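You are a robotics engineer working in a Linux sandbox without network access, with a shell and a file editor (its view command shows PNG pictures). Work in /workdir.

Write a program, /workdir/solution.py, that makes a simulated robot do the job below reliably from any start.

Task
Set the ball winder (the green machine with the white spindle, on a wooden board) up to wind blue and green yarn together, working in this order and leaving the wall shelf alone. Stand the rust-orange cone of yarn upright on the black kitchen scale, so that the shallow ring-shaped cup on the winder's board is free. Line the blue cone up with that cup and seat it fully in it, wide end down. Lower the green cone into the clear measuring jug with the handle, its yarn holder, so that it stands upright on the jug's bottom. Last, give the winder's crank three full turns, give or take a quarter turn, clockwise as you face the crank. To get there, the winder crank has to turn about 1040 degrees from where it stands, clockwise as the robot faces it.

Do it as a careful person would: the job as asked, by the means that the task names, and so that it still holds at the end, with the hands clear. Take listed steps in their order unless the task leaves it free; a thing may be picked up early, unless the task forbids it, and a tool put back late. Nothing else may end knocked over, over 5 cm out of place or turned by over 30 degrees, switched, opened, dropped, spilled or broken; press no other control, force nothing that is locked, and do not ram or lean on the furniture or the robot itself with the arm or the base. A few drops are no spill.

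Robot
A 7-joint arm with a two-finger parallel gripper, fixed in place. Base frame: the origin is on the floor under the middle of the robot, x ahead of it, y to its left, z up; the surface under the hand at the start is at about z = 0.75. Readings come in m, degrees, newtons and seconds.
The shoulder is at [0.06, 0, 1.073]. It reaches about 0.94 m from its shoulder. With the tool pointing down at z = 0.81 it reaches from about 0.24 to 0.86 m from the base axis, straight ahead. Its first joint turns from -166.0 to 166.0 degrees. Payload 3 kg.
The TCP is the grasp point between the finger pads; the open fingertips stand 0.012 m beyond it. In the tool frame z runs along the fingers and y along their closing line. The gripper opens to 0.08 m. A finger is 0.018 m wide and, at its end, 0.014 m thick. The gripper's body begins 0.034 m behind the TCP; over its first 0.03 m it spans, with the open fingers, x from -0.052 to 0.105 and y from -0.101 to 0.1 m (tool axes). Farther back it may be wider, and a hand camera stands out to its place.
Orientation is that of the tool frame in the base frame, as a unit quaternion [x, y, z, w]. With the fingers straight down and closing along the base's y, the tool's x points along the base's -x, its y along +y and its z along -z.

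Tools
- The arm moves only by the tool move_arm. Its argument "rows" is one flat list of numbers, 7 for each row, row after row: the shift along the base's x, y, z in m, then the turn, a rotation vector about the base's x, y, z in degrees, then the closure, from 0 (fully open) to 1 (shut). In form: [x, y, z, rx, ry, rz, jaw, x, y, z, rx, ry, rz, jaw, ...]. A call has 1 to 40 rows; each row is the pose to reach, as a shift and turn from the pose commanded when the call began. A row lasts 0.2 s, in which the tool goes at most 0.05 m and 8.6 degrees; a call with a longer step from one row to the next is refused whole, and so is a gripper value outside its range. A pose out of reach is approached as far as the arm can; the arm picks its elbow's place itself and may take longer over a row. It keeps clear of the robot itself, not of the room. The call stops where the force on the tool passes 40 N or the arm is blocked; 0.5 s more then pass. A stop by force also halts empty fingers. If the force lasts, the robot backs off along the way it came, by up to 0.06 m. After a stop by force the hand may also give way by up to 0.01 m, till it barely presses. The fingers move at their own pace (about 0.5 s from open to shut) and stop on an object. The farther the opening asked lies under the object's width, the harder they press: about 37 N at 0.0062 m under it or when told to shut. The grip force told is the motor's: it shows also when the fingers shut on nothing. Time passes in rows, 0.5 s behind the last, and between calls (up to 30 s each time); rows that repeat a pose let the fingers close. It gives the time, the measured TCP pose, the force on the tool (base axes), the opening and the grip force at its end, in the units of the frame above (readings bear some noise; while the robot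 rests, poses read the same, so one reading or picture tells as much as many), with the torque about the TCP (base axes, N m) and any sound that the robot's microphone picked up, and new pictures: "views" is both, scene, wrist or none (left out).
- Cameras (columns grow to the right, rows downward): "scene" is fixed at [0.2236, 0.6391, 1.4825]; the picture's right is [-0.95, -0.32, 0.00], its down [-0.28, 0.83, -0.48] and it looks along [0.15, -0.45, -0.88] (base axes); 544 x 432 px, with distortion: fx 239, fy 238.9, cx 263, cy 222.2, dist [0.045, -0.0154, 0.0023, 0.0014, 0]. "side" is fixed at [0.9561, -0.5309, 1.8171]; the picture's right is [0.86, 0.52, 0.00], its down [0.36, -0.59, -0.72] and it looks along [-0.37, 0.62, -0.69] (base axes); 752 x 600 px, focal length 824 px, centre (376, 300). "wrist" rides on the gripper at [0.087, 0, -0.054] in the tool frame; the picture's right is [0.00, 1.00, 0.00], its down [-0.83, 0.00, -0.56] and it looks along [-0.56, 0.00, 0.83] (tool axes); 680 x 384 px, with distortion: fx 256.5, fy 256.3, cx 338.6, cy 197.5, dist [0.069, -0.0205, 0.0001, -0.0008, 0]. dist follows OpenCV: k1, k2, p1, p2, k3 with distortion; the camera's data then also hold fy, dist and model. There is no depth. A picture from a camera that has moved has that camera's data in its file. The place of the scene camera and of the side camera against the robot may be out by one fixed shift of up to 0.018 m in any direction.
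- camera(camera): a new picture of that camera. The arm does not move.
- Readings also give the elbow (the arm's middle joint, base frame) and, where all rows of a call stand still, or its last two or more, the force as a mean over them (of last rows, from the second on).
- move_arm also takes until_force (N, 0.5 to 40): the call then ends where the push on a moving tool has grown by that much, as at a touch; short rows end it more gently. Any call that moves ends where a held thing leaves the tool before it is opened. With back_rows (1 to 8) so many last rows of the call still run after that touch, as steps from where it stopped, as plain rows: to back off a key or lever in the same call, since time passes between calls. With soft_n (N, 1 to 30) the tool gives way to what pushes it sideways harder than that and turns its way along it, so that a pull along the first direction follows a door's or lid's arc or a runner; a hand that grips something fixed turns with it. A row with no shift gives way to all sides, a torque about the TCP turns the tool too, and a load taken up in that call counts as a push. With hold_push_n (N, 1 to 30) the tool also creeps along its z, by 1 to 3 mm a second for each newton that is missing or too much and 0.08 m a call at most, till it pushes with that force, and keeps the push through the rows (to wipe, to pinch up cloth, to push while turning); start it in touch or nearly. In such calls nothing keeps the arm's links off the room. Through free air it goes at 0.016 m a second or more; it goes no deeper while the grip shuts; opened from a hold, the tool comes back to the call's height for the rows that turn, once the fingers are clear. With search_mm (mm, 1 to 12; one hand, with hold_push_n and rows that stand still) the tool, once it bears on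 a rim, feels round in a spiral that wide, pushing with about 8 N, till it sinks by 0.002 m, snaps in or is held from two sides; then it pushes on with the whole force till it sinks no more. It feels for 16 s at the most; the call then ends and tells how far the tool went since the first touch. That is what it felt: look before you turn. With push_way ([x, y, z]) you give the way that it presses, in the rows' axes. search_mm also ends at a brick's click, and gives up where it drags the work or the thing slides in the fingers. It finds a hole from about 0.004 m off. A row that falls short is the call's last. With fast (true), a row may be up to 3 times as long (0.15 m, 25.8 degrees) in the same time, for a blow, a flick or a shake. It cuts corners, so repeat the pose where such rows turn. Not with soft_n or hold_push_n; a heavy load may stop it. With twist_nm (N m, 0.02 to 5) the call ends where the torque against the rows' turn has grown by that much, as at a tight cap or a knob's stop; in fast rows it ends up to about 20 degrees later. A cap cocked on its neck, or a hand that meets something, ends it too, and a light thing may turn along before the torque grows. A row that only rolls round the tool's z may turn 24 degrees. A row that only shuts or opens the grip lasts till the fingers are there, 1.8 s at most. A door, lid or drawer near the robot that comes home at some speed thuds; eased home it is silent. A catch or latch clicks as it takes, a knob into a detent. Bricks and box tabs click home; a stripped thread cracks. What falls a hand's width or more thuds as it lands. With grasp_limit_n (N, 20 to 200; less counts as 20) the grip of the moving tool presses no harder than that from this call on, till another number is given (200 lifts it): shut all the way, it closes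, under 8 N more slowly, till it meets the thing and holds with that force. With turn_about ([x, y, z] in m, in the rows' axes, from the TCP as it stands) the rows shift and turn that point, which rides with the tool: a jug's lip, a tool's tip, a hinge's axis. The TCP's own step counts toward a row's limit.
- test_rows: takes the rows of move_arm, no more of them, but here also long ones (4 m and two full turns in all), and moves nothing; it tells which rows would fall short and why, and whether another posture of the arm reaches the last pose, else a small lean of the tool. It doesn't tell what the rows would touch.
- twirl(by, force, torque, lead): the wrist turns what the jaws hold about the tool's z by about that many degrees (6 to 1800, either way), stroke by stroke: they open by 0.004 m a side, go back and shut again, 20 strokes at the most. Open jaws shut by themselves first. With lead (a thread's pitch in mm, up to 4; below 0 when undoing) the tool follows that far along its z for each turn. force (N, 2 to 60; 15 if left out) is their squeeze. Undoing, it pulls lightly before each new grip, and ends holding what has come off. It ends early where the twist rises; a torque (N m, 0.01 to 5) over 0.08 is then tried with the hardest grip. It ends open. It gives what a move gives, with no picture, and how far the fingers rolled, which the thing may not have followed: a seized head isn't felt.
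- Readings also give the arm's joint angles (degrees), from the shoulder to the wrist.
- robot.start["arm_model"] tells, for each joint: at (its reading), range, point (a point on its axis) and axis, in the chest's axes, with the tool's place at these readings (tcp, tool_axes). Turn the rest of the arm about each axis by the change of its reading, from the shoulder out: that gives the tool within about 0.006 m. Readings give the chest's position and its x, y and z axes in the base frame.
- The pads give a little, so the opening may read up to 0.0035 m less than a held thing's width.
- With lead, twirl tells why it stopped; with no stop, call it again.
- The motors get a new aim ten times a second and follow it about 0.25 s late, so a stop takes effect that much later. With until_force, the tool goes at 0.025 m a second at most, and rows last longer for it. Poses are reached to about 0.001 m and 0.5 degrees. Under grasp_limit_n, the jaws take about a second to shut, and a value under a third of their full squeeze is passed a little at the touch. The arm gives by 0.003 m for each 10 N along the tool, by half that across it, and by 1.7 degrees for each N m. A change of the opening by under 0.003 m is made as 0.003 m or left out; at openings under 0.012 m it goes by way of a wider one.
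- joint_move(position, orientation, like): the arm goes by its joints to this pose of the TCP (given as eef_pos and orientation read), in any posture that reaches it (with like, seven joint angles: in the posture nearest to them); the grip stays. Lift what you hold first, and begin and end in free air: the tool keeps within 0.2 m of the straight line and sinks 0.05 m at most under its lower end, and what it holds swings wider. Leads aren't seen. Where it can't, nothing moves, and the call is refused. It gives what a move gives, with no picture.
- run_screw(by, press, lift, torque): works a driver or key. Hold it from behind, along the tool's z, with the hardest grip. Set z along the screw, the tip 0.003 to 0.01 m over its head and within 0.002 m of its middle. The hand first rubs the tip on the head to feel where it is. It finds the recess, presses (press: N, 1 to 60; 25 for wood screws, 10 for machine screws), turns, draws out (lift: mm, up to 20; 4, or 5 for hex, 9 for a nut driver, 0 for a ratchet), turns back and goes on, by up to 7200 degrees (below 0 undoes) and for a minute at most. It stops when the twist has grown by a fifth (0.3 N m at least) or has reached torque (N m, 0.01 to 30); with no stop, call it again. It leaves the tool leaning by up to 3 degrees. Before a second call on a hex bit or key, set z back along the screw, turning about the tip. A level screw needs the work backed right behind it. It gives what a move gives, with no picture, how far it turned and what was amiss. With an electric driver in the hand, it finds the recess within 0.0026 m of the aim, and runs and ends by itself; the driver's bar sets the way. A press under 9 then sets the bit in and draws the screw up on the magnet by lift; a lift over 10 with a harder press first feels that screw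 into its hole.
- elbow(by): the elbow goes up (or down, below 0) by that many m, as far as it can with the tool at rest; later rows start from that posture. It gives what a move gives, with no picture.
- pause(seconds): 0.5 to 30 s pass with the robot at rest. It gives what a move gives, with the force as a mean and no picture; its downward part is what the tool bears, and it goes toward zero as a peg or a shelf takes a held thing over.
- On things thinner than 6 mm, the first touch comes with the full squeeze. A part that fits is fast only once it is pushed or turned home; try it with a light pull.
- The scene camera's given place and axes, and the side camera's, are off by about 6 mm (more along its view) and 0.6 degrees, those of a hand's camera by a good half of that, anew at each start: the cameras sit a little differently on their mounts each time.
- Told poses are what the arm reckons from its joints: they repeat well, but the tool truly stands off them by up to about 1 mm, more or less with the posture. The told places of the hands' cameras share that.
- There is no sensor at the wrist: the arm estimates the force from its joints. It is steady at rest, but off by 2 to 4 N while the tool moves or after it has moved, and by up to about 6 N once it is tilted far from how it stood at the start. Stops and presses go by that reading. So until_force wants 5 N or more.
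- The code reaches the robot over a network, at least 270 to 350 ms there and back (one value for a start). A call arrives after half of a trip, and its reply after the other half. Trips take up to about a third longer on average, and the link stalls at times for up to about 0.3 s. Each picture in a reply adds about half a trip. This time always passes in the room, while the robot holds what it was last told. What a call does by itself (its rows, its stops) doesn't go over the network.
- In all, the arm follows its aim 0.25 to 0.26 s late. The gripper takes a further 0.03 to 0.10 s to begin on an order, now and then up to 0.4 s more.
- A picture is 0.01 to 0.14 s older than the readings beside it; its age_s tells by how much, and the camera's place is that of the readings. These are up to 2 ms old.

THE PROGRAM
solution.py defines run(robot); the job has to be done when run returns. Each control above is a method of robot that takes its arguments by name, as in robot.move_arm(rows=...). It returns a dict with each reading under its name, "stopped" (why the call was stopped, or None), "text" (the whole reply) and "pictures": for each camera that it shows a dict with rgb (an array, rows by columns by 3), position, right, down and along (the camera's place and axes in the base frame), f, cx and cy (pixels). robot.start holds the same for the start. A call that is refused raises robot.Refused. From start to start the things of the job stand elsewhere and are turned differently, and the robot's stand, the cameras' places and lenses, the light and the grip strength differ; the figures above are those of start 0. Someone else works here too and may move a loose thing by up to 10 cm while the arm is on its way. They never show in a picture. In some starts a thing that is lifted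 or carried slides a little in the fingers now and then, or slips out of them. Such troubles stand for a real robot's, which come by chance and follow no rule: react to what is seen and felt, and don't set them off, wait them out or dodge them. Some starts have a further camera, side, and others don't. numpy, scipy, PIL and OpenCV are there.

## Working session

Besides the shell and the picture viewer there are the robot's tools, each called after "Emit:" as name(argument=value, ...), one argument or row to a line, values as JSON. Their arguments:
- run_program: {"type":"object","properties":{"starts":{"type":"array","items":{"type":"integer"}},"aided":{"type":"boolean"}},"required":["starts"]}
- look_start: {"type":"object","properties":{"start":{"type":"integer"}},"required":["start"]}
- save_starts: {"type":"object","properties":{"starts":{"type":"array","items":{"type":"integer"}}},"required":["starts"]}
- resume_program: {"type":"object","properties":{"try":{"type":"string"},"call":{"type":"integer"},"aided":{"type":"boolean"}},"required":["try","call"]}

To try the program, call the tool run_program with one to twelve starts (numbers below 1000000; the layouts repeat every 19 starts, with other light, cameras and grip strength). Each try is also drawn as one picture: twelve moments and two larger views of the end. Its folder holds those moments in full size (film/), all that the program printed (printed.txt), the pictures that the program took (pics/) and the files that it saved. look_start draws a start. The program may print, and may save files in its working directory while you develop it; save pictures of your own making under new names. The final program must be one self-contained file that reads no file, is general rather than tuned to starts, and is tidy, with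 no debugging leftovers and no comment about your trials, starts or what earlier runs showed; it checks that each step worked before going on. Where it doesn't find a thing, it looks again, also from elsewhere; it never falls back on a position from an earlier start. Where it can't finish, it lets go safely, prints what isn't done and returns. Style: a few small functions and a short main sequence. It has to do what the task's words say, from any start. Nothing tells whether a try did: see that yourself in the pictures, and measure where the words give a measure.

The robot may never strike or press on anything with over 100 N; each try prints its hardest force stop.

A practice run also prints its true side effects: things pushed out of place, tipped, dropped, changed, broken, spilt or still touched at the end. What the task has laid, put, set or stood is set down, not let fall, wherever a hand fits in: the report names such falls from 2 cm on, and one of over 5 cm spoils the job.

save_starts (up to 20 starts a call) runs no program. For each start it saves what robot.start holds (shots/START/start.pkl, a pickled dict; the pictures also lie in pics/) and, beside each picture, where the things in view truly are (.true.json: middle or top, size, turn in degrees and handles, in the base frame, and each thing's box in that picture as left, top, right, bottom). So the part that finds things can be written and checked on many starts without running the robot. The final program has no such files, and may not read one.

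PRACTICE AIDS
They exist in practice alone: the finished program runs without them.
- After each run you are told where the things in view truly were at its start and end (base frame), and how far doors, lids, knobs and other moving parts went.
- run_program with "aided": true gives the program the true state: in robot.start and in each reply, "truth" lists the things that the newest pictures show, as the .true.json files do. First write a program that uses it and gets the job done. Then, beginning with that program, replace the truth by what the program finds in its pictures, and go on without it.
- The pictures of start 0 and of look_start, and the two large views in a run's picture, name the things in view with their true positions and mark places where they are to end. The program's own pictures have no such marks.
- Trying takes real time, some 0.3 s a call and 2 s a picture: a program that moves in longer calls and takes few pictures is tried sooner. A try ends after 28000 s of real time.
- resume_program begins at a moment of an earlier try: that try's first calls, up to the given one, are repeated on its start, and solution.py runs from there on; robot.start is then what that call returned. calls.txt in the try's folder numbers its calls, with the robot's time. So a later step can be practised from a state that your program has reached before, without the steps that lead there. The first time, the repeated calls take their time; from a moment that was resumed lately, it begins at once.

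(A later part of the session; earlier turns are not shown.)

Emit:
run_program(
  starts=[100,101,102,103,104,105],
)

```text
start 100: the program ran to its end; ended at 469 s after 211 calls; force stops 0; side effects: none; picture: runs/030_start100/film.png
truly, at the start (base frame, m): cone of yarn middle [0.859, 0.392, 0.825], turned -45.0 degrees; kitchen scale pan top [0.338, 0.663, 0.768], turned -45.0 degrees; cone of yarn middle [0.444, 0.044, 0.809], turned -115.0 degrees; cone cup of the ball winder top [0.859, 0.392, 0.766], turned -45.0 degrees; cone of yarn middle [0.371, 0.244, 0.809], turned 52.0 degrees; dye jug top [0.233, 0.316, 0.754], turned 172.0 degrees; winder crank middle [0.689, 0.196, 0.83], turned to 40.0 degrees (shut 0.0, open 360.0); measuring jug middle [0.218, 0.318, 0.822], turned 172.0 degrees; sponge middle [0.021, 0.502, 0.766]; kitchen scale tare button middle [0.303, 0.551, 0.769], slid to -0.0 (shut 0.0, open 0.002); index card middle [0.421, 0.449, 0.75], turned -45.0 degrees
truly, at the end (base frame, m): cone of yarn middle [0.338, 0.662, 0.827], turned -64.0 degrees; kitchen scale pan top [0.338, 0.663, 0.768], turned -45.0 degrees; cone of yarn middle [0.86, 0.395, 0.825], turned 26.0 degrees; cone cup of the ball winder top [0.859, 0.392, 0.766], turned -45.0 degrees; cone of yarn middle [0.231, 0.317, 0.813], turned -122.0 degrees; dye jug top [0.232, 0.316, 0.754], turned 172.0 degrees; winder crank middle [0.682, 0.203, 0.836], turned to 1096.2 degrees (shut 0.0, open 360.0); winder spindle middle [0.753, 0.286, 0.838], turned to 5480.8 degrees (shut 0.0, open 360.0); counter key middle [0.578, 0.27, 0.807], slid to -0.0 (shut 0.0, open 0.005); lap loom middle [0.933, 0.141, 0.767], turned -45.0 degrees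; row counter middle [0.566, 0.283, 0.775], turned -45.0 degrees; number wheel middle [0.56, 0.283, 0.777], turned to -0.0 degrees (shut 0.0, open 360.0); yellow weft row middle [0.942, 0.15, 0.781], slid to 0.06 (shut 0.0, open 0.09); weaving comb middle [0.672, 0.403, 0.755], turned -45.0 degrees; stirring stick middle [0.719, 0.433, 1.235], turned -45.0 degrees; rubber stamp middle [0.643, 0.516, 0.789], turned -45.0 degrees
truly, parts that move: winder crank turns from 0 (shut) to 360 (open) degrees: 40 at the start, 40 to 1096.2 on the way, 1096.2 at the end; kitchen scale tare button slides from 0 (shut) to 2 (open) mm: -0 at the start, -0 to -0 on the way, -0 at the end; counter key slides from 0 (shut) to 5 (open) mm: -0 at the start, -0 to -0 on the way, -0 at the end; mister trigger turns from 0 (shut) to 20 (open) degrees: -0 at the start, -0 to -0 on the way, -0 at the end; number wheel turns from 0 (shut) to 360 (open) degrees: -0 at the start, -0 to -0 on the way, -0 at the end; winder spindle turns from 0 (shut) to 360 (open) degrees: 200 at the start, 200 to 5480.8 on the way, 5480.8 at the end; carder feed roller turns from 0 (shut) to 360 (open) degrees: 0 at the start, 0 to 0 on the way, 0 at the end; carder drum crank turns from 0 (shut) to 360 (open) degrees: 0 at the start, 0 to 0 on the way, 0 at the end
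done: rust cone onto the scale
done: blue cone into the cup
done: green cone into the jug
done: three turns of the crank

start 101: the program ran to its end; ended at 384 s after 172 calls; force stops 0; side effects: none; picture: runs/030_start101/film.png
truly, at the start (base frame, m): cone of yarn middle [0.835, 0.02, 0.825], turned -90.0 degrees; kitchen scale pan top [0.658, 0.58, 0.768], turned -90.0 degrees; cone of yarn middle [0.41, 0.221, 0.809], turned -132.0 degrees; cone cup of the ball winder top [0.835, 0.02, 0.766], turned -90.0 degrees; cone of yarn middle [0.359, 0.334, 0.809], turned 143.0 degrees; dye jug top [0.399, 0.549, 0.754], turned 173.0 degrees; winder crank middle [0.576, 0.001, 0.83], turned to 40.0 degrees (shut 0.0, open 360.0); measuring jug middle [0.384, 0.551, 0.822], turned 173.0 degrees
truly, at the end (base frame, m): cone of yarn middle [0.655, 0.584, 0.827], turned -7.0 degrees; kitchen scale pan top [0.658, 0.58, 0.768], turned -90.0 degrees; cone of yarn middle [0.834, 0.02, 0.825], turned -163.0 degrees; cone cup of the ball winder top [0.835, 0.02, 0.766], turned -90.0 degrees; cone of yarn middle [0.397, 0.55, 0.813], turned 123.0 degrees; dye jug top [0.399, 0.549, 0.754], turned 173.0 degrees; winder crank middle [0.576, 0.013, 0.836], turned to 1094.8 degrees (shut 0.0, open 360.0); winder spindle middle [0.685, 0.02, 0.838], turned to 5474.0 degrees (shut 0.0, open 360.0); counter key middle [0.55, 0.132, 0.807], slid to -0.0 (shut 0.0, open 0.005); number wheel middle [0.546, 0.154, 0.777], turned to -0.0 degrees (shut 0.0, open 360.0); row counter middle [0.55, 0.15, 0.775], turned -90.0 degrees; weaving comb middle [0.71, 0.16, 0.755], turned -90.0 degrees; lap loom middle [0.71, -0.21, 0.767], turned -90.0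 degrees; yellow weft row middle [0.722, -0.21, 0.781], slid to 0.06 (shut 0.0, open 0.09); stirring stick middle [0.765, 0.147, 1.235], turned -90.0 degrees; rubber stamp middle [0.77, 0.26, 0.789], turned -90.0 degrees
truly, parts that move: winder crank turns from 0 (shut) to 360 (open) degrees: 40 at the start, 40 to 1094.8 on the way, 1094.8 at the end; counter key slides from 0 (shut) to 5 (open) mm: -0 at the start, -0 to -0 on the way, -0 at the end; winder spindle turns from 0 (shut) to 360 (open) degrees: 200 at the start, 200 to 5474 on the way, 5474 at the end; number wheel turns from 0 (shut) to 360 (open) degrees: -0 at the start, -0 to -0 on the way, -0 at the end; kitchen scale tare button slides from 0 (shut) to 2 (open) mm: -0 at the start, -0 to -0 on the way, -0 at the end; button box lid turns from 0 (shut) to 100 (open) degrees: -0 at the start, -0 to -0 on the way, -0 at the end; yellow weft row slides from 0 (shut) to 90 (open) mm: 60 at the start, 60 to 60 on the way, 60 at the end; mister trigger turns from 0 (shut) to 20 (open) degrees: -0 at the start, -0 to -0 on the way, -0 at the end
done: rust cone onto the scale
done: blue cone into the cup
done: green cone into the jug
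done: three turns of the crank

start 102: the program ran to its end; ended at 409 s after 180 calls; force stops 0; side effects: none; picture: runs/030_start102/film.png
truly, at the start (base frame, m): cone of yarn middle [0.859, 0.393, 0.825], turned -45.0 degrees; kitchen scale pan top [0.338, 0.663, 0.768], turned -45.0 degrees; cone of yarn middle [0.568, 0.15, 0.809], turned 86.0 degrees; cone cup of the ball winder top [0.859, 0.393, 0.766], turned -45.0 degrees; cone of yarn middle [0.349, 0.299, 0.809], turned -86.0 degrees; dye jug top [0.158, 0.408, 0.754], turned -6.0 degrees; winder crank middle [0.689, 0.196, 0.83], turned to 40.0 degrees (shut 0.0, open 360.0); counter key middle [0.578, 0.27, 0.807], slid to -0.0 (shut 0.0, open 0.005); number wheel middle [0.56, 0.283, 0.777], turned to -0.0 degrees (shut 0.0, open 360.0); row counter middle [0.566, 0.283, 0.775], turned -45.0 degrees; winder spindle middle [0.753, 0.287, 0.838], turned to 200.0 degrees (shut 0.0, open 360.0); index card middle [0.421, 0.449, 0.75], turned -45.0 degrees; stirring stick middle [0.719, 0.433, 1.235], turned -45.0 degrees; weaving comb middle [0.672, 0.403, 0.755], turned -45.0 degrees; measuring jug middle [0.172, 0.407, 0.822], turned -6.0 degrees
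truly, at the end (base frame, m): cone of yarn middle [0.337, 0.663, 0.827], turned -76.0 degrees; kitchen scale pan top [0.338, 0.663, 0.768], turned -45.0 degrees; cone of yarn middle [0.859, 0.393, 0.825], turned 153.0 degrees; cone cup of the ball winder top [0.859, 0.393, 0.766], turned -45.0 degrees; cone of yarn middle [0.158, 0.407, 0.813], turned 165.0 degrees; dye jug top [0.157, 0.408, 0.754], turned -6.0 degrees; winder crank middle [0.682, 0.203, 0.836], turned to 1097.8 degrees (shut 0.0, open 360.0); winder spindle middle [0.753, 0.287, 0.838], turned to 5488.9 degrees (shut 0.0, open 360.0); counter key middle [0.578, 0.27, 0.807], slid to -0.0 (shut 0.0, open 0.005); lap loom middle [0.933, 0.142, 0.767], turned -45.0 degrees; row counter middle [0.566, 0.283, 0.775], turned -45.0 degrees; number wheel middle [0.56, 0.283, 0.777], turned to -0.0 degrees (shut 0.0, open 360.0); yellow weft row middle [0.942, 0.151, 0.781], slid to 0.06 (shut 0.0, open 0.09); weaving comb middle [0.672, 0.403, 0.755], turned -45.0 degrees; stirring stick middle [0.719, 0.433, 1.235], turned -45.0 degrees; folded calico middle [0.993, -0.11, 0.755], its own corners [[0.883, -0.09, 0.753], [1.009, -0.218, 0.754], [1.015, -0.215, 0.759], [0.887, -0.089, 0.759]], 54% lying open
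truly, parts that move: winder crank turns from 0 (shut) to 360 (open) degrees: 40 at the start, 40 to 1097.8 on the way, 1097.8 at the end; counter key slides from 0 (shut) to 5 (open) mm: -0 at the start, -0 to -0 on the way, -0 at the end; number wheel turns from 0 (shut) to 360 (open) degrees: -0 at the start, -0 to -0 on the way, -0 at the end; winder spindle turns from 0 (shut) to 360 (open) degrees: 200 at the start, 200 to 5488.9 on the way, 5488.9 at the end; kitchen scale tare button slides from 0 (shut) to 2 (open) mm: -0 at the start, -0 to -0 on the way, -0 at the end; button box lid turns from 0 (shut) to 100 (open) degrees: -0 at the start, -0 to -0 on the way, -0 at the end; mister trigger turns from 0 (shut) to 20 (open) degrees: -0 at the start, -0 to -0 on the way, -0 at the end; yellow weft row slides from 0 (shut) to 90 (open) mm: 60 at the start, 60 to 60 on the way, 60 at the end
done: rust cone onto the scale
done: blue cone into the cup
done: green cone into the jug
done: three turns of the crank

start 103: the program ran to its end; ended at 393 s after 166 calls; force stops 0; side effects: none; picture: runs/030_start103/film.png
truly, at the start (base frame, m): cone of yarn middle [0.718, 0.534, 0.825], turned -45.0 degrees; kitchen scale pan top [0.197, 0.805, 0.768], turned -45.0 degrees; cone of yarn middle [0.39, 0.288, 0.809], turned 174.0 degrees; cone cup of the ball winder top [0.718, 0.534, 0.766], turned -45.0 degrees; cone of yarn middle [0.143, 0.369, 0.809], turned -23.0 degrees; dye jug top [0.011, 0.544, 0.754], turned 63.0 degrees; winder crank middle [0.548, 0.337, 0.83], turned to 40.0 degrees (shut 0.0, open 360.0); counter key middle [0.437, 0.412, 0.807], slid to -0.0 (shut 0.0, open 0.005); winder spindle middle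 [0.612, 0.428, 0.838], turned to 200.0 degrees (shut 0.0, open 360.0)
truly, at the end (base frame, m): cone of yarn middle [0.195, 0.807, 0.827], turned -53.0 degrees; kitchen scale pan top [0.197, 0.805, 0.768], turned -45.0 degrees; cone of yarn middle [0.718, 0.537, 0.825], turned -108.0 degrees; cone cup of the ball winder top [0.718, 0.534, 0.766], turned -45.0 degrees; cone of yarn middle [0.007, 0.546, 0.813], turned 115.0 degrees; dye jug top [0.011, 0.544, 0.754], turned 63.0 degrees; winder crank middle [0.54, 0.346, 0.836], turned to 1094.0 degrees (shut 0.0, open 360.0); winder spindle middle [0.612, 0.428, 0.838], turned to 5469.8 degrees (shut 0.0, open 360.0); counter key middle [0.437, 0.412, 0.807], slid to -0.0 (shut 0.0, open 0.005); lap loom middle [0.792, 0.283, 0.767], turned -45.0 degrees; row counter middle [0.424, 0.424, 0.775], turned -45.0 degrees; number wheel middle [0.418, 0.424, 0.777], turned to -0.0 degrees (shut 0.0, open 360.0); yellow weft row middle [0.801, 0.292, 0.781], slid to 0.06 (shut 0.0, open 0.09); stirring stick middle [0.578, 0.575, 1.235], turned -45.0 degrees; weaving comb middle [0.53, 0.544, 0.755], turned -45.0 degrees; tape measure middle [0.735, 0.523, 1.263], turned -45.0 degrees
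truly, parts that move: winder crank turns from 0 (shut) to 360 (open) degrees: 40 at the start, 40 to 1094 on the way, 1094 at the end; counter key slides from 0 (shut) to 5 (open) mm: -0 at the start, -0 to -0 on the way, -0 at the end; winder spindle turns from 0 (shut) to 360 (open) degrees: 200 at the start, 200 to 5469.8 on the way, 5469.8 at the end; number wheel turns from 0 (shut) to 360 (open) degrees: -0 at the start, -0 to -0 on the way, -0 at the end; kitchen scale tare button slides from 0 (shut) to 2 (open) mm: -0 at the start, -0 to -0 on the way, -0 at the end; carder feed roller turns from 0 (shut) to 360 (open) degrees: 0 at the start, 0 to 0 on the way, 0 at the end; yellow weft row slides from 0 (shut) to 90 (open) mm: 60 at the start, 60 to 60 on the way, 60 at the end
done: rust cone onto the scale
done: blue cone into the cup
done: green cone into the jug
done: three turns of the crank

start 104: the program ran to its end; ended at 423 s after 187 calls; force stops 0; side effects: none; picture: runs/030_start104/film.png
truly, at the start (base frame, m): cone of yarn middle [0.859, 0.392, 0.825], turned -45.0 degrees; kitchen scale pan top [0.338, 0.663, 0.768], turned -45.0 degrees; cone of yarn middle [0.544, -0.054, 0.809], turned 127.0 degrees; cone cup of the ball winder top [0.859, 0.392, 0.766], turned -45.0 degrees; cone of yarn middle [0.461, 0.113, 0.809], turned -83.0 degrees; dye jug top [0.314, 0.28, 0.754], turned 169.0 degrees; winder crank middle [0.689, 0.196, 0.83], turned to 40.0 degrees (shut 0.0, open 360.0); measuring jug middle [0.3, 0.283, 0.822], turned 169.0 degrees; counter key middle [0.578, 0.27, 0.807], slid to -0.0 (shut 0.0, open 0.005); stirring stick middle [0.719, 0.433, 1.235], turned -45.0 degrees; number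 wheel middle [0.56, 0.283, 0.777], turned to -0.0 degrees (shut 0.0, open 360.0); row counter middle [0.566, 0.283, 0.775], turned -45.0 degrees; index card middle [0.421, 0.449, 0.75], turned -45.0 degrees; winder spindle middle [0.753, 0.286, 0.838], turned to 200.0 degrees (shut 0.0, open 360.0)
truly, at the end (base frame, m): cone of yarn middle [0.339, 0.663, 0.827], turned -64.0 degrees; kitchen scale pan top [0.338, 0.663, 0.768], turned -45.0 degrees; cone of yarn middle [0.857, 0.392, 0.825], turned -130.0 degrees; cone cup of the ball winder top [0.859, 0.392, 0.766], turned -45.0 degrees; cone of yarn middle [0.313, 0.281, 0.813], turned 40.0 degrees; dye jug top [0.314, 0.28, 0.754], turned 169.0 degrees; winder crank middle [0.682, 0.204, 0.836], turned to 1096.1 degrees (shut 0.0, open 360.0); winder spindle middle [0.753, 0.286, 0.838], turned to 5480.4 degrees (shut 0.0, open 360.0); counter key middle [0.578, 0.27, 0.807], slid to -0.0 (shut 0.0, open 0.005); lap loom middle [0.933, 0.141, 0.767], turned -45.0 degrees; row counter middle [0.566, 0.283, 0.775], turned -45.0 degrees; number wheel middle [0.56, 0.283, 0.777], turned to -0.0 degrees (shut 0.0, open 360.0); yellow weft row middle [0.942, 0.15, 0.781], slid to 0.06 (shut 0.0, open 0.09); weaving comb middle [0.672, 0.403, 0.755], turned -45.0 degrees; stirring stick middle [0.719, 0.433, 1.235], turned -45.0 degrees; folded calico middle [0.993, -0.11, 0.755], its own corners [[0.883, -0.09, 0.753], [1.009, -0.219, 0.754], [1.015, -0.216, 0.759], [0.887, -0.089, 0.759]], 54% lying open
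truly, parts that move: winder crank turns from 0 (shut) to 360 (open) degrees: 40 at the start, 40 to 1096.1 on the way, 1096.1 at the end; counter key slides from 0 (shut) to 5 (open) mm: -0 at the start, -0 to -0 on the way, -0 at the end; number wheel turns from 0 (shut) to 360 (open) degrees: -0 at the start, -0 to -0 on the way, -0 at the end; winder spindle turns from 0 (shut) to 360 (open) degrees: 200 at the start, 200 to 5480.4 on the way, 5480.4 at the end; kitchen scale tare button slides from 0 (shut) to 2 (open) mm: -0 at the start, -0 to -0 on the way, -0 at the end; mister trigger turns from 0 (shut) to 20 (open) degrees: -0 at the start, -0 to -0 on the way, -0 at the end; carder feed roller turns from 0 (shut) to 360 (open) degrees: 0 at the start, 0 to 0 on the way, 0 at the end; yellow weft row slides from 0 (shut) to 90 (open) mm: 60 at the start, 60 to 60 on the way, 60 at the end
done: rust cone onto the scale
done: blue cone into the cup
done: green cone into the jug
done: three turns of the crank

start 105: the program ran to its end; ended at 437 s after 192 calls; force stops 0; side effects: none; picture: runs/030_start105/film.png
truly, at the start (base frame, m): cone of yarn middle [0.885, -0.28, 0.825], turned -90.0 degrees; kitchen scale pan top [0.708, 0.28, 0.768], turned -90.0 degrees; cone of yarn middle [0.347, -0.055, 0.809], turned 167.0 degrees; cone cup of the ball winder top [0.885, -0.28, 0.766], turned -90.0 degrees; cone of yarn middle [0.376, 0.044, 0.809], turned 91.0 degrees; dye jug top [0.358, 0.262, 0.754], turned -99.0 degrees; winder crank middle [0.626, -0.299, 0.83], turned to 40.0 degrees (shut 0.0, open 360.0); measuring jug middle [0.356, 0.248, 0.822], turned -99.0 degrees; kitchen scale tare button middle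 [0.604, 0.225, 0.769], slid to -0.0 (shut 0.0, open 0.002); sponge middle [0.37, 0.39, 0.766]; index card middle [0.615, 0.07, 0.75], turned -90.0 degrees; kitchen scale middle [0.69, 0.28, 0.759], turned -90.0 degrees
truly, at the end (base frame, m): cone of yarn middle [0.705, 0.284, 0.827], turned -55.0 degrees; kitchen scale pan top [0.708, 0.28, 0.768], turned -90.0 degrees; cone of yarn middle [0.884, -0.278, 0.825], turned 18.0 degrees; cone of yarn middle [0.36, 0.263, 0.813], turned -85.0 degrees; dye jug top [0.358, 0.262, 0.754], turned -99.0 degrees; winder crank middle [0.626, -0.286, 0.837], turned to 1092.0 degrees (shut 0.0, open 360.0); winder spindle middle [0.735, -0.28, 0.838], turned to 5460.0 degrees (shut 0.0, open 360.0); counter key middle [0.6, -0.168, 0.807], slid to -0.0 (shut 0.0, open 0.005); lap loom middle [0.76, -0.51, 0.767], turned -90.0 degrees; row counter middle [0.6, -0.15, 0.775], turned -90.0 degrees; yellow weft row middle [0.772, -0.51, 0.781], slid to 0.06 (shut 0.0, open 0.09); weaving comb middle [0.76, -0.14, 0.755], turned -90.0 degrees; stirring stick middle [0.815, -0.153, 1.235], turned -90.0 degrees; rubber stamp middle [0.82, -0.04, 0.789], turned -90.0 degrees; folded calico middle [0.624, -0.73, 0.755], its own corners [[0.561, -0.638, 0.753], [0.559, -0.818, 0.754], [0.565, -0.82, 0.759], [0.564, -0.64, 0.759]], 54% lying open; tape measure middle [0.89, -0.3, 1.263], turned -90.0 degrees
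truly, parts that move: winder crank turns from 0 (shut) to 360 (open) degrees: 40 at the start, 40 to 1092 on the way, 1092 at the end; kitchen scale tare button slides from 0 (shut) to 2 (open) mm: -0 at the start, -0 to -0 on the way, -0 at the end; counter key slides from 0 (shut) to 5 (open) mm: -0 at the start, -0 to -0 on the way, -0 at the end; number wheel turns from 0 (shut) to 360 (open) degrees: -0 at the start, -0 to -0 on the way, -0 at the end; mister trigger turns from 0 (shut) to 20 (open) degrees: -0 at the start, -0 to -0 on the way, -0 at the end; winder spindle turns from 0 (shut) to 360 (open) degrees: 200 at the start, 200 to 5460 on the way, 5460 at the end; button box lid turns from 0 (shut) to 100 (open) degrees: -0 at the start, -0 to -0 on the way, -0 at the end; yellow weft row slides from 0 (shut) to 90 (open) mm: 60 at the start, 60 to 60 on the way, 60 at the end
done: rust cone onto the scale
done: blue cone into the cup
done: green cone into the jug
done: three turns of the crank
```

```bash
cd /workdir; wc -l solution.py; grep -c DEBUG solution.py; ls runs | tail -7; md5sum solution.py; cp solution.py v/final_030.py
```

```text
1056 solution.py
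0
029_start4
030_start100
030_start101
030_start102
030_start103
030_start104
030_start105
9ece1528a5385f5d0c562b19286d2296  solution.py
```

View /workdir/runs/030_start105/film.png

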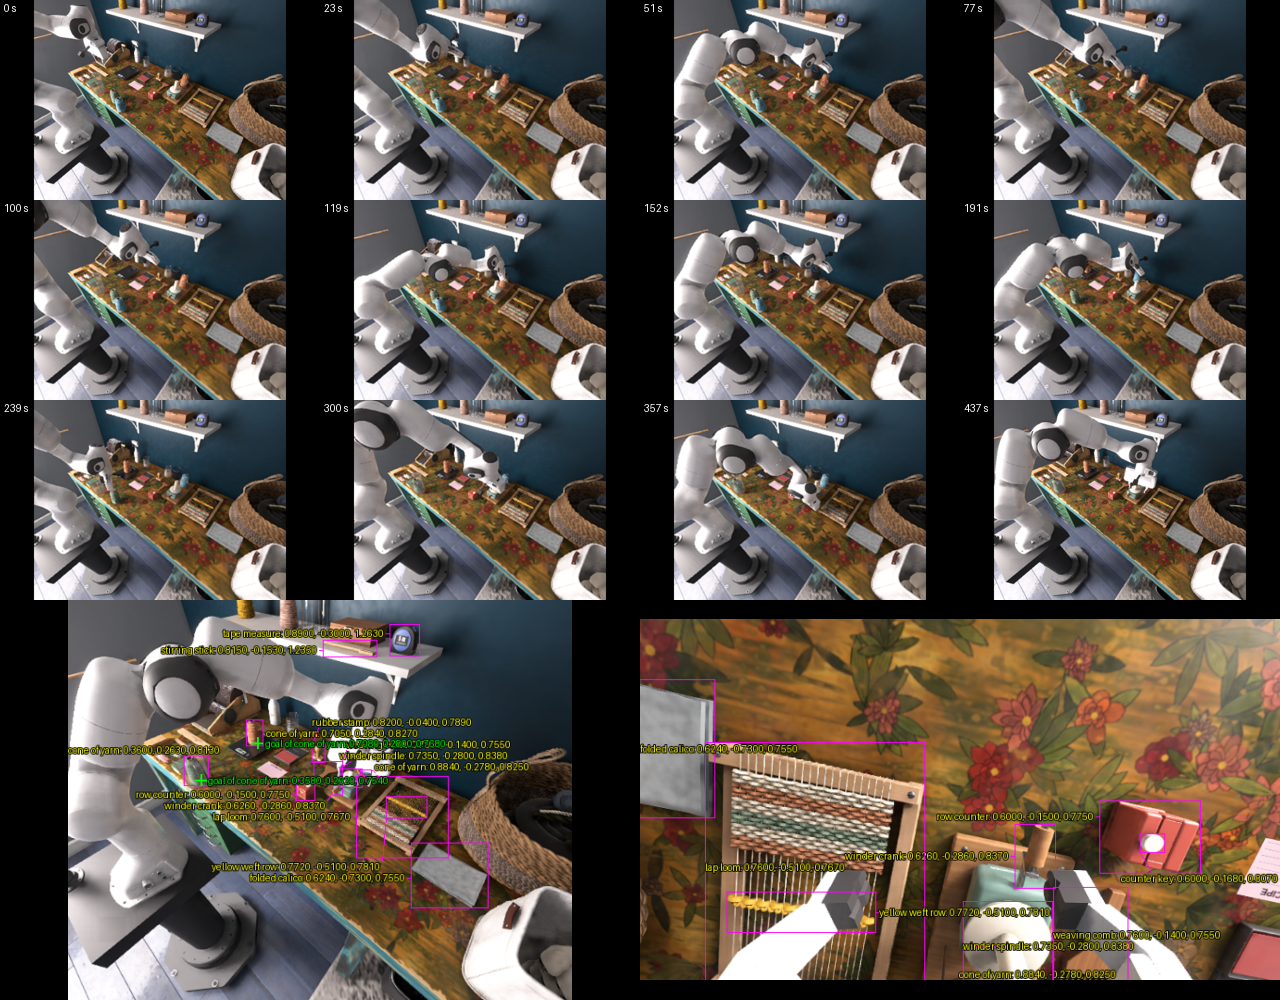

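Emit:
run_program(
  starts=[106,107,108,109,110,111,112],
)

```text
start 106: the program ran to its end; ended at 380 s after 167 calls; force stops 0; side effects: none; picture: runs/031_start106/film.png
truly, at the start (base frame, m): cone of yarn middle [0.428, -0.824, 0.825], turned -135.0 degrees; kitchen scale pan top [0.699, -0.303, 0.768], turned -135.0 degrees; cone of yarn middle [0.068, -0.543, 0.809], turned 131.0 degrees; cone cup of the ball winder top [0.428, -0.824, 0.766], turned -135.0 degrees; cone of yarn middle [0.316, -0.332, 0.809], turned -98.0 degrees; dye jug top [0.47, -0.156, 0.754], turned 2.0 degrees; winder crank middle [0.231, -0.654, 0.83], turned to 40.0 degrees (shut 0.0, open 360.0); measuring jug middle [0.485, -0.156, 0.822], turned 2.0 degrees; kitchen scale tare button middle [0.586, -0.268, 0.769], slid to -0.0 (shut 0.0, open 0.002); index card middle [0.484, -0.385, 0.75], turned -135.0 degrees; sponge middle [0.537, 0.014, 0.766]; counter key middle [0.306, -0.543, 0.807], slid to -0.0 (shut 0.0, open 0.005); number wheel middle [0.318, -0.524, 0.777], turned to -0.0 degrees (shut 0.0, open 360.0); row counter middle [0.318, -0.53, 0.775], turned -135.0 degrees; kitchen scale middle [0.686, -0.29, 0.759], turned -135.0 degrees
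truly, at the end (base frame, m): cone of yarn middle [0.698, -0.303, 0.827], turned -156.0 degrees; kitchen scale pan top [0.699, -0.303, 0.768], turned -135.0 degrees; cone of yarn middle [0.426, -0.822, 0.825], turned -144.0 degrees; cone cup of the ball winder top [0.428, -0.824, 0.766], turned -135.0 degrees; cone of yarn middle [0.47, -0.158, 0.813], turned -67.0 degrees; dye jug top [0.47, -0.156, 0.754], turned 2.0 degrees; winder crank middle [0.24, -0.646, 0.836], turned to 1094.4 degrees (shut 0.0, open 360.0); winder spindle middle [0.322, -0.718, 0.838], turned to 5471.8 degrees (shut 0.0, open 360.0); counter key middle [0.306, -0.543, 0.807], slid to -0.0 (shut 0.0, open 0.005); lap loom middle [0.177, -0.898, 0.767], turned -135.0 degrees; row counter middle [0.318, -0.53, 0.775], turned -135.0 degrees; number wheel middle [0.318, -0.524, 0.777], turned to -0.0 degrees (shut 0.0, open 360.0); yellow weft row middle [0.186, -0.907, 0.781], slid to 0.06 (shut 0.0, open 0.09); weaving comb middle [0.439, -0.636, 0.755], turned -135.0 degrees; stirring stick middle [0.469, -0.684, 1.235], turned -135.0 degrees; rubber stamp middle [0.552, -0.608, 0.789], turned -135.0 degrees
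truly, parts that move: winder crank turns from 0 (shut) to 360 (open) degrees: 40 at the start, 40 to 1094.4 on the way, 1094.4 at the end; kitchen scale tare button slides from 0 (shut) to 2 (open) mm: -0 at the start, -0 to -0 on the way, -0 at the end; counter key slides from 0 (shut) to 5 (open) mm: -0 at the start, -0 to -0 on the way, -0 at the end; number wheel turns from 0 (shut) to 360 (open) degrees: -0 at the start, -0 to -0 on the way, -0 at the end; mister trigger turns from 0 (shut) to 20 (open) degrees: -0 at the start, -0 to -0 on the way, -0 at the end; winder spindle turns from 0 (shut) to 360 (open) degrees: 200 at the start, 200 to 5471.8 on the way, 5471.8 at the end; carder feed roller turns from 0 (shut) to 360 (open) degrees: 0 at the start, 0 to 0 on the way, 0 at the end; yellow weft row slides from 0 (shut) to 90 (open) mm: 60 at the start, 60 to 60 on the way, 60 at the end
done: rust cone onto the scale
done: blue cone into the cup
done: green cone into the jug
done: three turns of the crank

start 107: the program ran to its end; ended at 379 s after 176 calls; force stops 0; side effects: none; picture: runs/031_start107/film.png
truly, at the start (base frame, m): cone of yarn middle [0.835, -0.28, 0.825], turned -90.0 degrees; kitchen scale pan top [0.658, 0.28, 0.768], turned -90.0 degrees; cone of yarn middle [0.449, -0.189, 0.809], turned 25.0 degrees; cone cup of the ball winder top [0.835, -0.28, 0.766], turned -90.0 degrees; cone of yarn middle [0.359, -0.037, 0.809], turned -95.0 degrees; dye jug top [0.332, 0.213, 0.754], turned -90.0 degrees; winder crank middle [0.576, -0.299, 0.83], turned to 40.0 degrees (shut 0.0, open 360.0); stirring stick middle [0.765, -0.153, 1.235], turned -90.0 degrees; counter key middle [0.55, -0.168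, 0.807], slid to -0.0 (shut 0.0, open 0.005); number wheel middle [0.546, -0.146, 0.777], turned to -0.0 degrees (shut 0.0, open 360.0); row counter middle [0.55, -0.15, 0.775], turned -90.0 degrees; winder spindle middle [0.685, -0.28, 0.838], turned to 200.0 degrees (shut 0.0, open 360.0); index card middle [0.565, 0.07, 0.75], turned -90.0 degrees; glass storage jar middle [0.85, 0.05, 1.312], turned -90.0 degrees; weaving comb middle [0.71, -0.14, 0.755], turned -90.0 degrees; tape measure middle [0.84, -0.3, 1.263], turned -90.0 degrees
truly, at the end (base frame, m): cone of yarn middle [0.658, 0.279, 0.827], turned -47.0 degrees; kitchen scale pan top [0.658, 0.28, 0.768], turned -90.0 degrees; cone of yarn middle [0.837, -0.281, 0.825], turned 45.0 degrees; cone cup of the ball winder top [0.835, -0.28, 0.766], turned -90.0 degrees; cone of yarn middle [0.333, 0.212, 0.813], turned -17.0 degrees; dye jug top [0.332, 0.213, 0.754], turned -89.0 degrees; winder crank middle [0.576, -0.29, 0.836], turned to 1098.9 degrees (shut 0.0, open 360.0); winder spindle middle [0.685, -0.28, 0.838], turned to 5494.7 degrees (shut 0.0, open 360.0); counter key middle [0.55, -0.168, 0.807], slid to -0.0 (shut 0.0, open 0.005); lap loom middle [0.71, -0.51, 0.767], turned -90.0 degrees; row counter middle [0.55, -0.15, 0.775], turned -90.0 degrees; number wheel middle [0.546, -0.146, 0.777], turned to -0.0 degrees (shut 0.0, open 360.0); yellow weft row middle [0.722, -0.51, 0.781], slid to 0.06 (shut 0.0, open 0.09); weaving comb middle [0.71, -0.14, 0.755], turned -90.0 degrees; stirring stick middle [0.765, -0.153, 1.235], turned -90.0 degrees; rubber stamp middle [0.77, -0.04, 0.789], turned -90.0 degrees
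truly, parts that move: winder crank turns from 0 (shut) to 360 (open) degrees: 40 at the start, 40 to 1098.9 on the way, 1098.9 at the end; counter key slides from 0 (shut) to 5 (open) mm: -0 at the start, -0 to -0 on the way, -0 at the end; number wheel turns from 0 (shut) to 360 (open) degrees: -0 at the start, -0 to -0 on the way, -0 at the end; winder spindle turns from 0 (shut) to 360 (open) degrees: 200 at the start, 200 to 5494.7 on the way, 5494.7 at the end; kitchen scale tare button slides from 0 (shut) to 2 (open) mm: -0 at the start, -0 to -0 on the way, -0 at the end; mister trigger turns from 0 (shut) to 20 (open) degrees: -0 at the start, -0 to -0 on the way, -0 at the end; carder feed roller turns from 0 (shut) to 360 (open) degrees: 0 at the start, 0 to 0 on the way, 0 at the end; yellow weft row slides from 0 (shut) to 90 (open) mm: 60 at the start, 60 to 60 on the way, 60 at the end
done: rust cone onto the scale
done: blue cone into the cup
done: green cone into the jug
done: three turns of the crank

start 108: the program ran to its end; ended at 391 s after 174 calls; force stops 0; side effects: none; picture: runs/031_start108/film.png
truly, at the start (base frame, m): cone of yarn middle [0.885, -0.33, 0.825], turned -90.0 degrees; kitchen scale pan top [0.708, 0.23, 0.768], turned -90.0 degrees; cone of yarn middle [0.386, -0.231, 0.809], turned 76.0 degrees; cone cup of the ball winder top [0.885, -0.33, 0.766], turned -90.0 degrees; cone of yarn middle [0.468, -0.004, 0.809], turned -42.0 degrees; dye jug top [0.42, 0.136, 0.754], turned 169.0 degrees; winder crank middle [0.626, -0.349, 0.83], turned to 40.0 degrees (shut 0.0, open 360.0); counter key middle [0.6, -0.218, 0.807], slid to -0.0 (shut 0.0, open 0.005); number wheel middle [0.596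, -0.196, 0.777], turned to -0.0 degrees (shut 0.0, open 360.0); row counter middle [0.6, -0.2, 0.775], turned -90.0 degrees
truly, at the end (base frame, m): cone of yarn middle [0.705, 0.232, 0.827], turned -108.0 degrees; kitchen scale pan top [0.708, 0.23, 0.768], turned -90.0 degrees; cone of yarn middle [0.885, -0.329, 0.825], turned 169.0 degrees; cone cup of the ball winder top [0.885, -0.33, 0.766], turned -90.0 degrees; cone of yarn middle [0.418, 0.136, 0.813], turned -130.0 degrees; dye jug top [0.42, 0.136, 0.754], turned 169.0 degrees; winder crank middle [0.626, -0.338, 0.836], turned to 1095.6 degrees (shut 0.0, open 360.0); winder spindle middle [0.735, -0.33, 0.838], turned to 5477.8 degrees (shut 0.0, open 360.0); counter key middle [0.6, -0.218, 0.807], slid to -0.0 (shut 0.0, open 0.005); lap loom middle [0.76, -0.56, 0.767], turned -90.0 degrees; row counter middle [0.6, -0.2, 0.775], turned -90.0 degrees; number wheel middle [0.596, -0.196, 0.777], turned to -0.0 degrees (shut 0.0, open 360.0); yellow weft row middle [0.772, -0.56, 0.781], slid to 0.06 (shut 0.0, open 0.09); weaving comb middle [0.76, -0.19, 0.755], turned -90.0 degrees; stirring stick middle [0.815, -0.203, 1.235], turned -90.0 degrees; rubber stamp middle [0.82, -0.09, 0.789], turned -90.0 degrees
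truly, parts that move: winder crank turns from 0 (shut) to 360 (open) degrees: 40 at the start, 40 to 1095.6 on the way, 1095.6 at the end; counter key slides from 0 (shut) to 5 (open) mm: -0 at the start, -0 to -0 on the way, -0 at the end; number wheel turns from 0 (shut) to 360 (open) degrees: -0 at the start, -0 to -0 on the way, -0 at the end; kitchen scale tare button slides from 0 (shut) to 2 (open) mm: -0 at the start, -0 to -0 on the way, -0 at the end; winder spindle turns from 0 (shut) to 360 (open) degrees: 200 at the start, 200 to 5477.8 on the way, 5477.8 at the end; carder drum crank turns from 0 (shut) to 360 (open) degrees: 0 at the start, 0 to 0 on the way, 0 at the end; carder feed roller turns from 0 (shut) to 360 (open) degrees: 0 at the start, 0 to 0 on the way, 0 at the end; yellow weft row slides from 0 (shut) to 90 (open) mm: 60 at the start, 60 to 60 on the way, 60 at the end
done: rust cone onto the scale
done: blue cone into the cup
done: green cone into the jug
done: three turns of the crank

start 109: the program ran to its end; ended at 440 s after 194 calls; force stops 0; side effects: none; picture: runs/031_start109/film.png
truly, at the start (base frame, m): cone of yarn middle [0.357, -0.824, 0.825], turned -135.0 degrees; kitchen scale pan top [0.628, -0.303, 0.768], turned -135.0 degrees; cone of yarn middle [0.063, -0.48, 0.809], turned 119.0 degrees; cone cup of the ball winder top [0.357, -0.824, 0.766], turned -135.0 degrees; cone of yarn middle [0.214, -0.266, 0.809], turned -163.0 degrees; winder crank middle [0.161, -0.654, 0.83], turned to 40.0 degrees (shut 0.0, open 360.0); counter key middle [0.235, -0.543, 0.807], slid to -0.0 (shut 0.0, open 0.005); number wheel middle [0.248, -0.524, 0.777], turned to -0.0 degrees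 (shut 0.0, open 360.0); row counter middle [0.248, -0.53, 0.775], turned -135.0 degrees; winder spindle middle [0.251, -0.718, 0.838], turned to 200.0 degrees (shut 0.0, open 360.0); stirring stick middle [0.398, -0.684, 1.235], turned -135.0 degrees; index card middle [0.414, -0.385, 0.75], turned -135.0 degrees; weaving comb middle [0.368, -0.636, 0.755], turned -135.0 degrees
truly, at the end (base frame, m): cone of yarn middle [0.627, -0.302, 0.827], turned -105.0 degrees; kitchen scale pan top [0.628, -0.303, 0.768], turned -135.0 degrees; cone of yarn middle [0.358, -0.819, 0.825], turned 160.0 degrees; cone cup of the ball winder top [0.357, -0.824, 0.766], turned -135.0 degrees; cone of yarn middle [0.362, -0.083, 0.813], turned -149.0 degrees; winder crank middle [0.167, -0.648, 0.835], turned to 1100.6 degrees (shut 0.0, open 360.0); winder spindle middle [0.251, -0.718, 0.838], turned to 5502.8 degrees (shut 0.0, open 360.0); counter key middle [0.235, -0.543, 0.807], slid to -0.0 (shut 0.0, open 0.005); lap loom middle [0.106, -0.898, 0.767], turned -135.0 degrees; row counter middle [0.248, -0.53, 0.775], turned -135.0 degrees; number wheel middle [0.248, -0.524, 0.777], turned to -0.0 degrees (shut 0.0, open 360.0); yellow weft row middle [0.115, -0.907, 0.781], slid to 0.06 (shut 0.0, open 0.09); weaving comb middle [0.368, -0.636, 0.755], turned -135.0 degrees; stirring stick middle [0.398, -0.684, 1.235], turned -135.0 degrees; folded calico middle [-0.145, -0.958, 0.755], its own corners [[-0.125, -0.848, 0.753], [-0.254, -0.974, 0.754], [-0.251, -0.98, 0.759], [-0.125, -0.851, 0.759]], 54% lying open; rubber stamp middle [0.481, -0.608, 0.789], turned -135.0 degrees
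truly, parts that move: winder crank turns from 0 (shut) to 360 (open) degrees: 40 at the start, 40 to 1100.6 on the way, 1100.6 at the end; counter key slides from 0 (shut) to 5 (open) mm: -0 at the start, -0 to -0 on the way, -0 at the end; number wheel turns from 0 (shut) to 360 (open) degrees: -0 at the start, -0 to -0 on the way, -0 at the end; winder spindle turns from 0 (shut) to 360 (open) degrees: 200 at the start, 200 to 5502.8 on the way, 5502.8 at the end; kitchen scale tare button slides from 0 (shut) to 2 (open) mm: -0 at the start, -0 to -0 on the way, -0 at the end; carder feed roller turns from 0 (shut) to 360 (open) degrees: 0 at the start, 0 to 0 on the way, 0 at the end; carder drum crank turns from 0 (shut) to 360 (open) degrees: 0 at the start, 0 to 0 on the way, 0 at the end; yellow weft row slides from 0 (shut) to 90 (open) mm: 60 at the start, 60 to 60 on the way, 60 at the end
done: rust cone onto the scale
done: blue cone into the cup
done: green cone into the jug
done: three turns of the crank

start 110: the program ran to its end; ended at 438 s after 189 calls; force stops 0; side effects: none; picture: runs/031_start110/film.png
truly, at the start (base frame, m): cone of yarn middle [0.859, 0.392, 0.825], turned -45.0 degrees; kitchen scale pan top [0.338, 0.663, 0.768], turned -45.0 degrees; cone of yarn middle [0.645, 0.127, 0.809], turned 31.0 degrees; cone cup of the ball winder top [0.859, 0.392, 0.766], turned -45.0 degrees; cone of yarn middle [0.369, 0.264, 0.809], turned -146.0 degrees; dye jug top [0.187, 0.39, 0.754], turned -8.0 degrees; winder crank middle [0.689, 0.196, 0.83], turned to 40.0 degrees (shut 0.0, open 360.0); measuring jug middle [0.201, 0.388, 0.822], turned -8.0 degrees; index card middle [0.421, 0.449, 0.75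], turned -45.0 degrees; counter key middle [0.578, 0.27, 0.807], slid to -0.0 (shut 0.0, open 0.005); number wheel middle [0.56, 0.283, 0.777], turned to -0.0 degrees (shut 0.0, open 360.0); kitchen scale tare button middle [0.303, 0.551, 0.769], slid to -0.0 (shut 0.0, open 0.002); row counter middle [0.566, 0.283, 0.775], turned -45.0 degrees; ink pad middle [0.516, 0.558, 0.758], turned -45.0 degrees; stirring stick middle [0.719, 0.433, 1.235], turned -45.0 degrees; kitchen scale middle [0.325, 0.651, 0.759], turned -45.0 degrees
truly, at the end (base frame, m): cone of yarn middle [0.339, 0.662, 0.827], turned -64.0 degrees; kitchen scale pan top [0.338, 0.663, 0.768], turned -45.0 degrees; cone of yarn middle [0.859, 0.392, 0.825], turned -35.0 degrees; cone cup of the ball winder top [0.859, 0.392, 0.766], turned -45.0 degrees; cone of yarn middle [0.187, 0.39, 0.813], turned -174.0 degrees; dye jug top [0.187, 0.39, 0.754], turned -8.0 degrees; winder crank middle [0.682, 0.203, 0.836], turned to 1097.1 degrees (shut 0.0, open 360.0); winder spindle middle [0.753, 0.286, 0.838], turned to 5485.5 degrees (shut 0.0, open 360.0); counter key middle [0.578, 0.27, 0.807], slid to -0.0 (shut 0.0, open 0.005); lap loom middle [0.933, 0.141, 0.767], turned -45.0 degrees; row counter middle [0.566, 0.283, 0.775], turned -45.0 degrees; number wheel middle [0.56, 0.283, 0.777], turned to -0.0 degrees (shut 0.0, open 360.0); yellow weft row middle [0.942, 0.15, 0.781], slid to 0.06 (shut 0.0, open 0.09); weaving comb middle [0.672, 0.403, 0.755], turned -45.0 degrees; stirring stick middle [0.719, 0.433, 1.235], turned -45.0 degrees; rubber stamp middle [0.643, 0.516, 0.789], turned -45.0 degrees
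truly, parts that move: winder crank turns from 0 (shut) to 360 (open) degrees: 40 at the start, 40 to 1097.1 on the way, 1097.1 at the end; counter key slides from 0 (shut) to 5 (open) mm: -0 at the start, -0 to -0 on the way, -0 at the end; number wheel turns from 0 (shut) to 360 (open) degrees: -0 at the start, -0 to -0 on the way, -0 at the end; kitchen scale tare button slides from 0 (shut) to 2 (open) mm: -0 at the start, -0 to -0 on the way, -0 at the end; mister trigger turns from 0 (shut) to 20 (open) degrees: -0 at the start, -0 to -0 on the way, -0 at the end; winder spindle turns from 0 (shut) to 360 (open) degrees: 200 at the start, 200 to 5485.5 on the way, 5485.5 at the end; carder feed roller turns from 0 (shut) to 360 (open) degrees: 0 at the start, 0 to 0 on the way, 0 at the end; yellow weft row slides from 0 (shut) to 90 (open) mm: 60 at the start, 60 to 60 on the way, 60 at the end
done: rust cone onto the scale
done: blue cone into the cup
done: green cone into the jug
done: three turns of the crank

start 111: the program ran to its end; ended at 392 s after 174 calls; force stops 0; side effects: none; picture: runs/031_start111/film.png
truly, at the start (base frame, m): cone of yarn middle [0.835, -0.38, 0.825], turned -90.0 degrees; kitchen scale pan top [0.658, 0.18, 0.768], turned -90.0 degrees; cone of yarn middle [0.345, -0.429, 0.809], turned 161.0 degrees; cone cup of the ball winder top [0.835, -0.38, 0.766], turned -90.0 degrees; cone of yarn middle [0.436, -0.309, 0.809], turned 141.0 degrees; dye jug top [0.325, 0.127, 0.754], turned 11.0 degrees; winder crank middle [0.576, -0.399, 0.83], turned to 40.0 degrees (shut 0.0, open 360.0); glass storage jar middle [0.85, -0.05, 1.312], turned -90.0 degrees; stirring stick middle [0.765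, -0.253, 1.235], turned -90.0 degrees; cone of yarn middle [0.848, 0.08, 1.289], turned -90.0 degrees; wooden button box middle [0.87, -0.22, 1.25], turned -90.0 degrees; index card middle [0.565, -0.03, 0.75], turned -90.0 degrees; lid middle [0.85, -0.05, 1.397], turned -90.0 degrees; button box lid middle [0.869, -0.22, 1.273], turned to -0.0 degrees (shut 0.0, open 100.0); kitchen scale tare button middle [0.554, 0.125, 0.769], slid to -0.0 (shut 0.0, open 0.002); counter key middle [0.55, -0.268, 0.807], slid to -0.0 (shut 0.0, open 0.005)
truly, at the end (base frame, m): cone of yarn middle [0.658, 0.181, 0.827], turned -67.0 degrees; kitchen scale pan top [0.658, 0.18, 0.768], turned -90.0 degrees; cone of yarn middle [0.834, -0.381, 0.825], turned -147.0 degrees; cone cup of the ball winder top [0.835, -0.38, 0.766], turned -90.0 degrees; cone of yarn middle [0.326, 0.128, 0.813], turned 105.0 degrees; winder crank middle [0.576, -0.388, 0.836], turned to 1096.1 degrees (shut 0.0, open 360.0); winder spindle middle [0.685, -0.38, 0.838], turned to 5480.4 degrees (shut 0.0, open 360.0); counter key middle [0.55, -0.268, 0.807], slid to -0.0 (shut 0.0, open 0.005); lap loom middle [0.71, -0.61, 0.767], turned -90.0 degrees; row counter middle [0.55, -0.25, 0.775], turned -90.0 degrees; number wheel middle [0.546, -0.246, 0.777], turned to -0.0 degrees (shut 0.0, open 360.0); yellow weft row middle [0.722, -0.61, 0.781], slid to 0.06 (shut 0.0, open 0.09); weaving comb middle [0.71, -0.24, 0.755], turned -90.0 degrees; stirring stick middle [0.765, -0.253, 1.235], turned -90.0 degrees; folded calico middle [0.574, -0.83, 0.755], its own corners [[0.51, -0.738, 0.753], [0.509, -0.918, 0.754], [0.515, -0.92, 0.759], [0.514, -0.74, 0.759]], 54% lying open; rubber stamp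 middle [0.77, -0.14, 0.789], turned -90.0 degrees
truly, parts that move: winder crank turns from 0 (shut) to 360 (open) degrees: 40 at the start, 40 to 1096.1 on the way, 1096.1 at the end; button box lid turns from 0 (shut) to 100 (open) degrees: -0 at the start, -0 to -0 on the way, -0 at the end; kitchen scale tare button slides from 0 (shut) to 2 (open) mm: -0 at the start, -0 to -0 on the way, -0 at the end; counter key slides from 0 (shut) to 5 (open) mm: -0 at the start, -0 to -0 on the way, -0 at the end; number wheel turns from 0 (shut) to 360 (open) degrees: -0 at the start, -0 to -0 on the way, -0 at the end; mister trigger turns from 0 (shut) to 20 (open) degrees: -0 at the start, -0 to -0 on the way, -0 at the end; winder spindle turns from 0 (shut) to 360 (open) degrees: 200 at the start, 200 to 5480.4 on the way, 5480.4 at the end; yellow weft row slides from 0 (shut) to 90 (open) mm: 60 at the start, 60 to 60 on the way, 60 at the end
done: rust cone onto the scale
done: blue cone into the cup
done: green cone into the jug
done: three turns of the crank

start 112: the program ran to its end; ended at 368 s after 161 calls; force stops 0; side effects: none; picture: runs/031_start112/film.png
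truly, at the start (base frame, m): cone of yarn middle [0.718, 0.605, 0.825], turned -45.0 degrees; kitchen scale pan top [0.197, 0.875, 0.768], turned -45.0 degrees; cone of yarn middle [0.218, 0.39, 0.809], turned 8.0 degrees; cone cup of the ball winder top [0.718, 0.605, 0.766], turned -45.0 degrees; cone of yarn middle [0.292, 0.518, 0.809], turned -88.0 degrees; dye jug top [0.089, 0.539, 0.754], turned 34.0 degrees; winder crank middle [0.548, 0.408, 0.83], turned to 40.0 degrees (shut 0.0, open 360.0); counter key middle [0.437, 0.482, 0.807], slid to -0.0 (shut 0.0, open 0.005); winder spindle middle [0.612, 0.499, 0.838], turned to 200.0 degrees (shut 0.0, open 360.0); stirring stick middle [0.578, 0.645, 1.235], turned -45.0 degrees; number wheel middle [0.418, 0.495, 0.777], turned to -0.0 degrees (shut 0.0, open 360.0); row counter middle [0.424, 0.495, 0.775], turned -45.0 degrees; tape measure middle [0.735, 0.594, 1.263], turned -45.0 degrees; weaving comb middle [0.53, 0.615, 0.755], turned -45.0 degrees
truly, at the end (base frame, m): cone of yarn middle [0.196, 0.877, 0.827], turned -26.0 degrees; kitchen scale pan top [0.197, 0.875, 0.768], turned -45.0 degrees; cone of yarn middle [0.715, 0.604, 0.825], turned -148.0 degrees; cone cup of the ball winder top [0.718, 0.605, 0.766], turned -45.0 degrees; cone of yarn middle [0.087, 0.537, 0.813], turned 34.0 degrees; dye jug top [0.089, 0.539, 0.754], turned 34.0 degrees; winder crank middle [0.54, 0.416, 0.836], turned to 1096.1 degrees (shut 0.0, open 360.0); winder spindle middle [0.612, 0.499, 0.838], turned to 5480.4 degrees (shut 0.0, open 360.0); counter key middle [0.437, 0.482, 0.807], slid to -0.0 (shut 0.0, open 0.005); lap loom middle [0.792, 0.354, 0.767], turned -45.0 degrees; row counter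 middle [0.424, 0.495, 0.775], turned -45.0 degrees; number wheel middle [0.418, 0.495, 0.777], turned to -0.0 degrees (shut 0.0, open 360.0); yellow weft row middle [0.801, 0.362, 0.781], slid to 0.06 (shut 0.0, open 0.09); weaving comb middle [0.53, 0.615, 0.755], turned -45.0 degrees; stirring stick middle [0.578, 0.645, 1.235], turned -45.0 degrees; folded calico middle [0.852, 0.102, 0.755], its own corners [[0.741, 0.122, 0.753], [0.868, -0.006, 0.754], [0.874, -0.003, 0.759], [0.745, 0.123, 0.759]], 54% lying open
truly, parts that move: winder crank turns from 0 (shut) to 360 (open) degrees: 40 at the start, 40 to 1096.1 on the way, 1096.1 at the end; counter key slides from 0 (shut) to 5 (open) mm: -0 at the start, -0 to -0 on the way, -0 at the end; winder spindle turns from 0 (shut) to 360 (open) degrees: 200 at the start, 200 to 5480.4 on the way, 5480.4 at the end; number wheel turns from 0 (shut) to 360 (open) degrees: -0 at the start, -0 to -0 on the way, -0 at the end; kitchen scale tare button slides from 0 (shut) to 2 (open) mm: -0 at the start, -0 to -0 on the way, -0 at the end; yellow weft row slides from 0 (shut) to 90 (open) mm: 60 at the start, 60 to 60 on the way, 60 at the end; carder feed roller turns from 0 (shut) to 360 (open) degrees: 0 at the start, 0 to 0 on the way, 0 at the end
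done: rust cone onto the scale
done: blue cone into the cup
done: green cone into the jug
done: three turns of the crank
```

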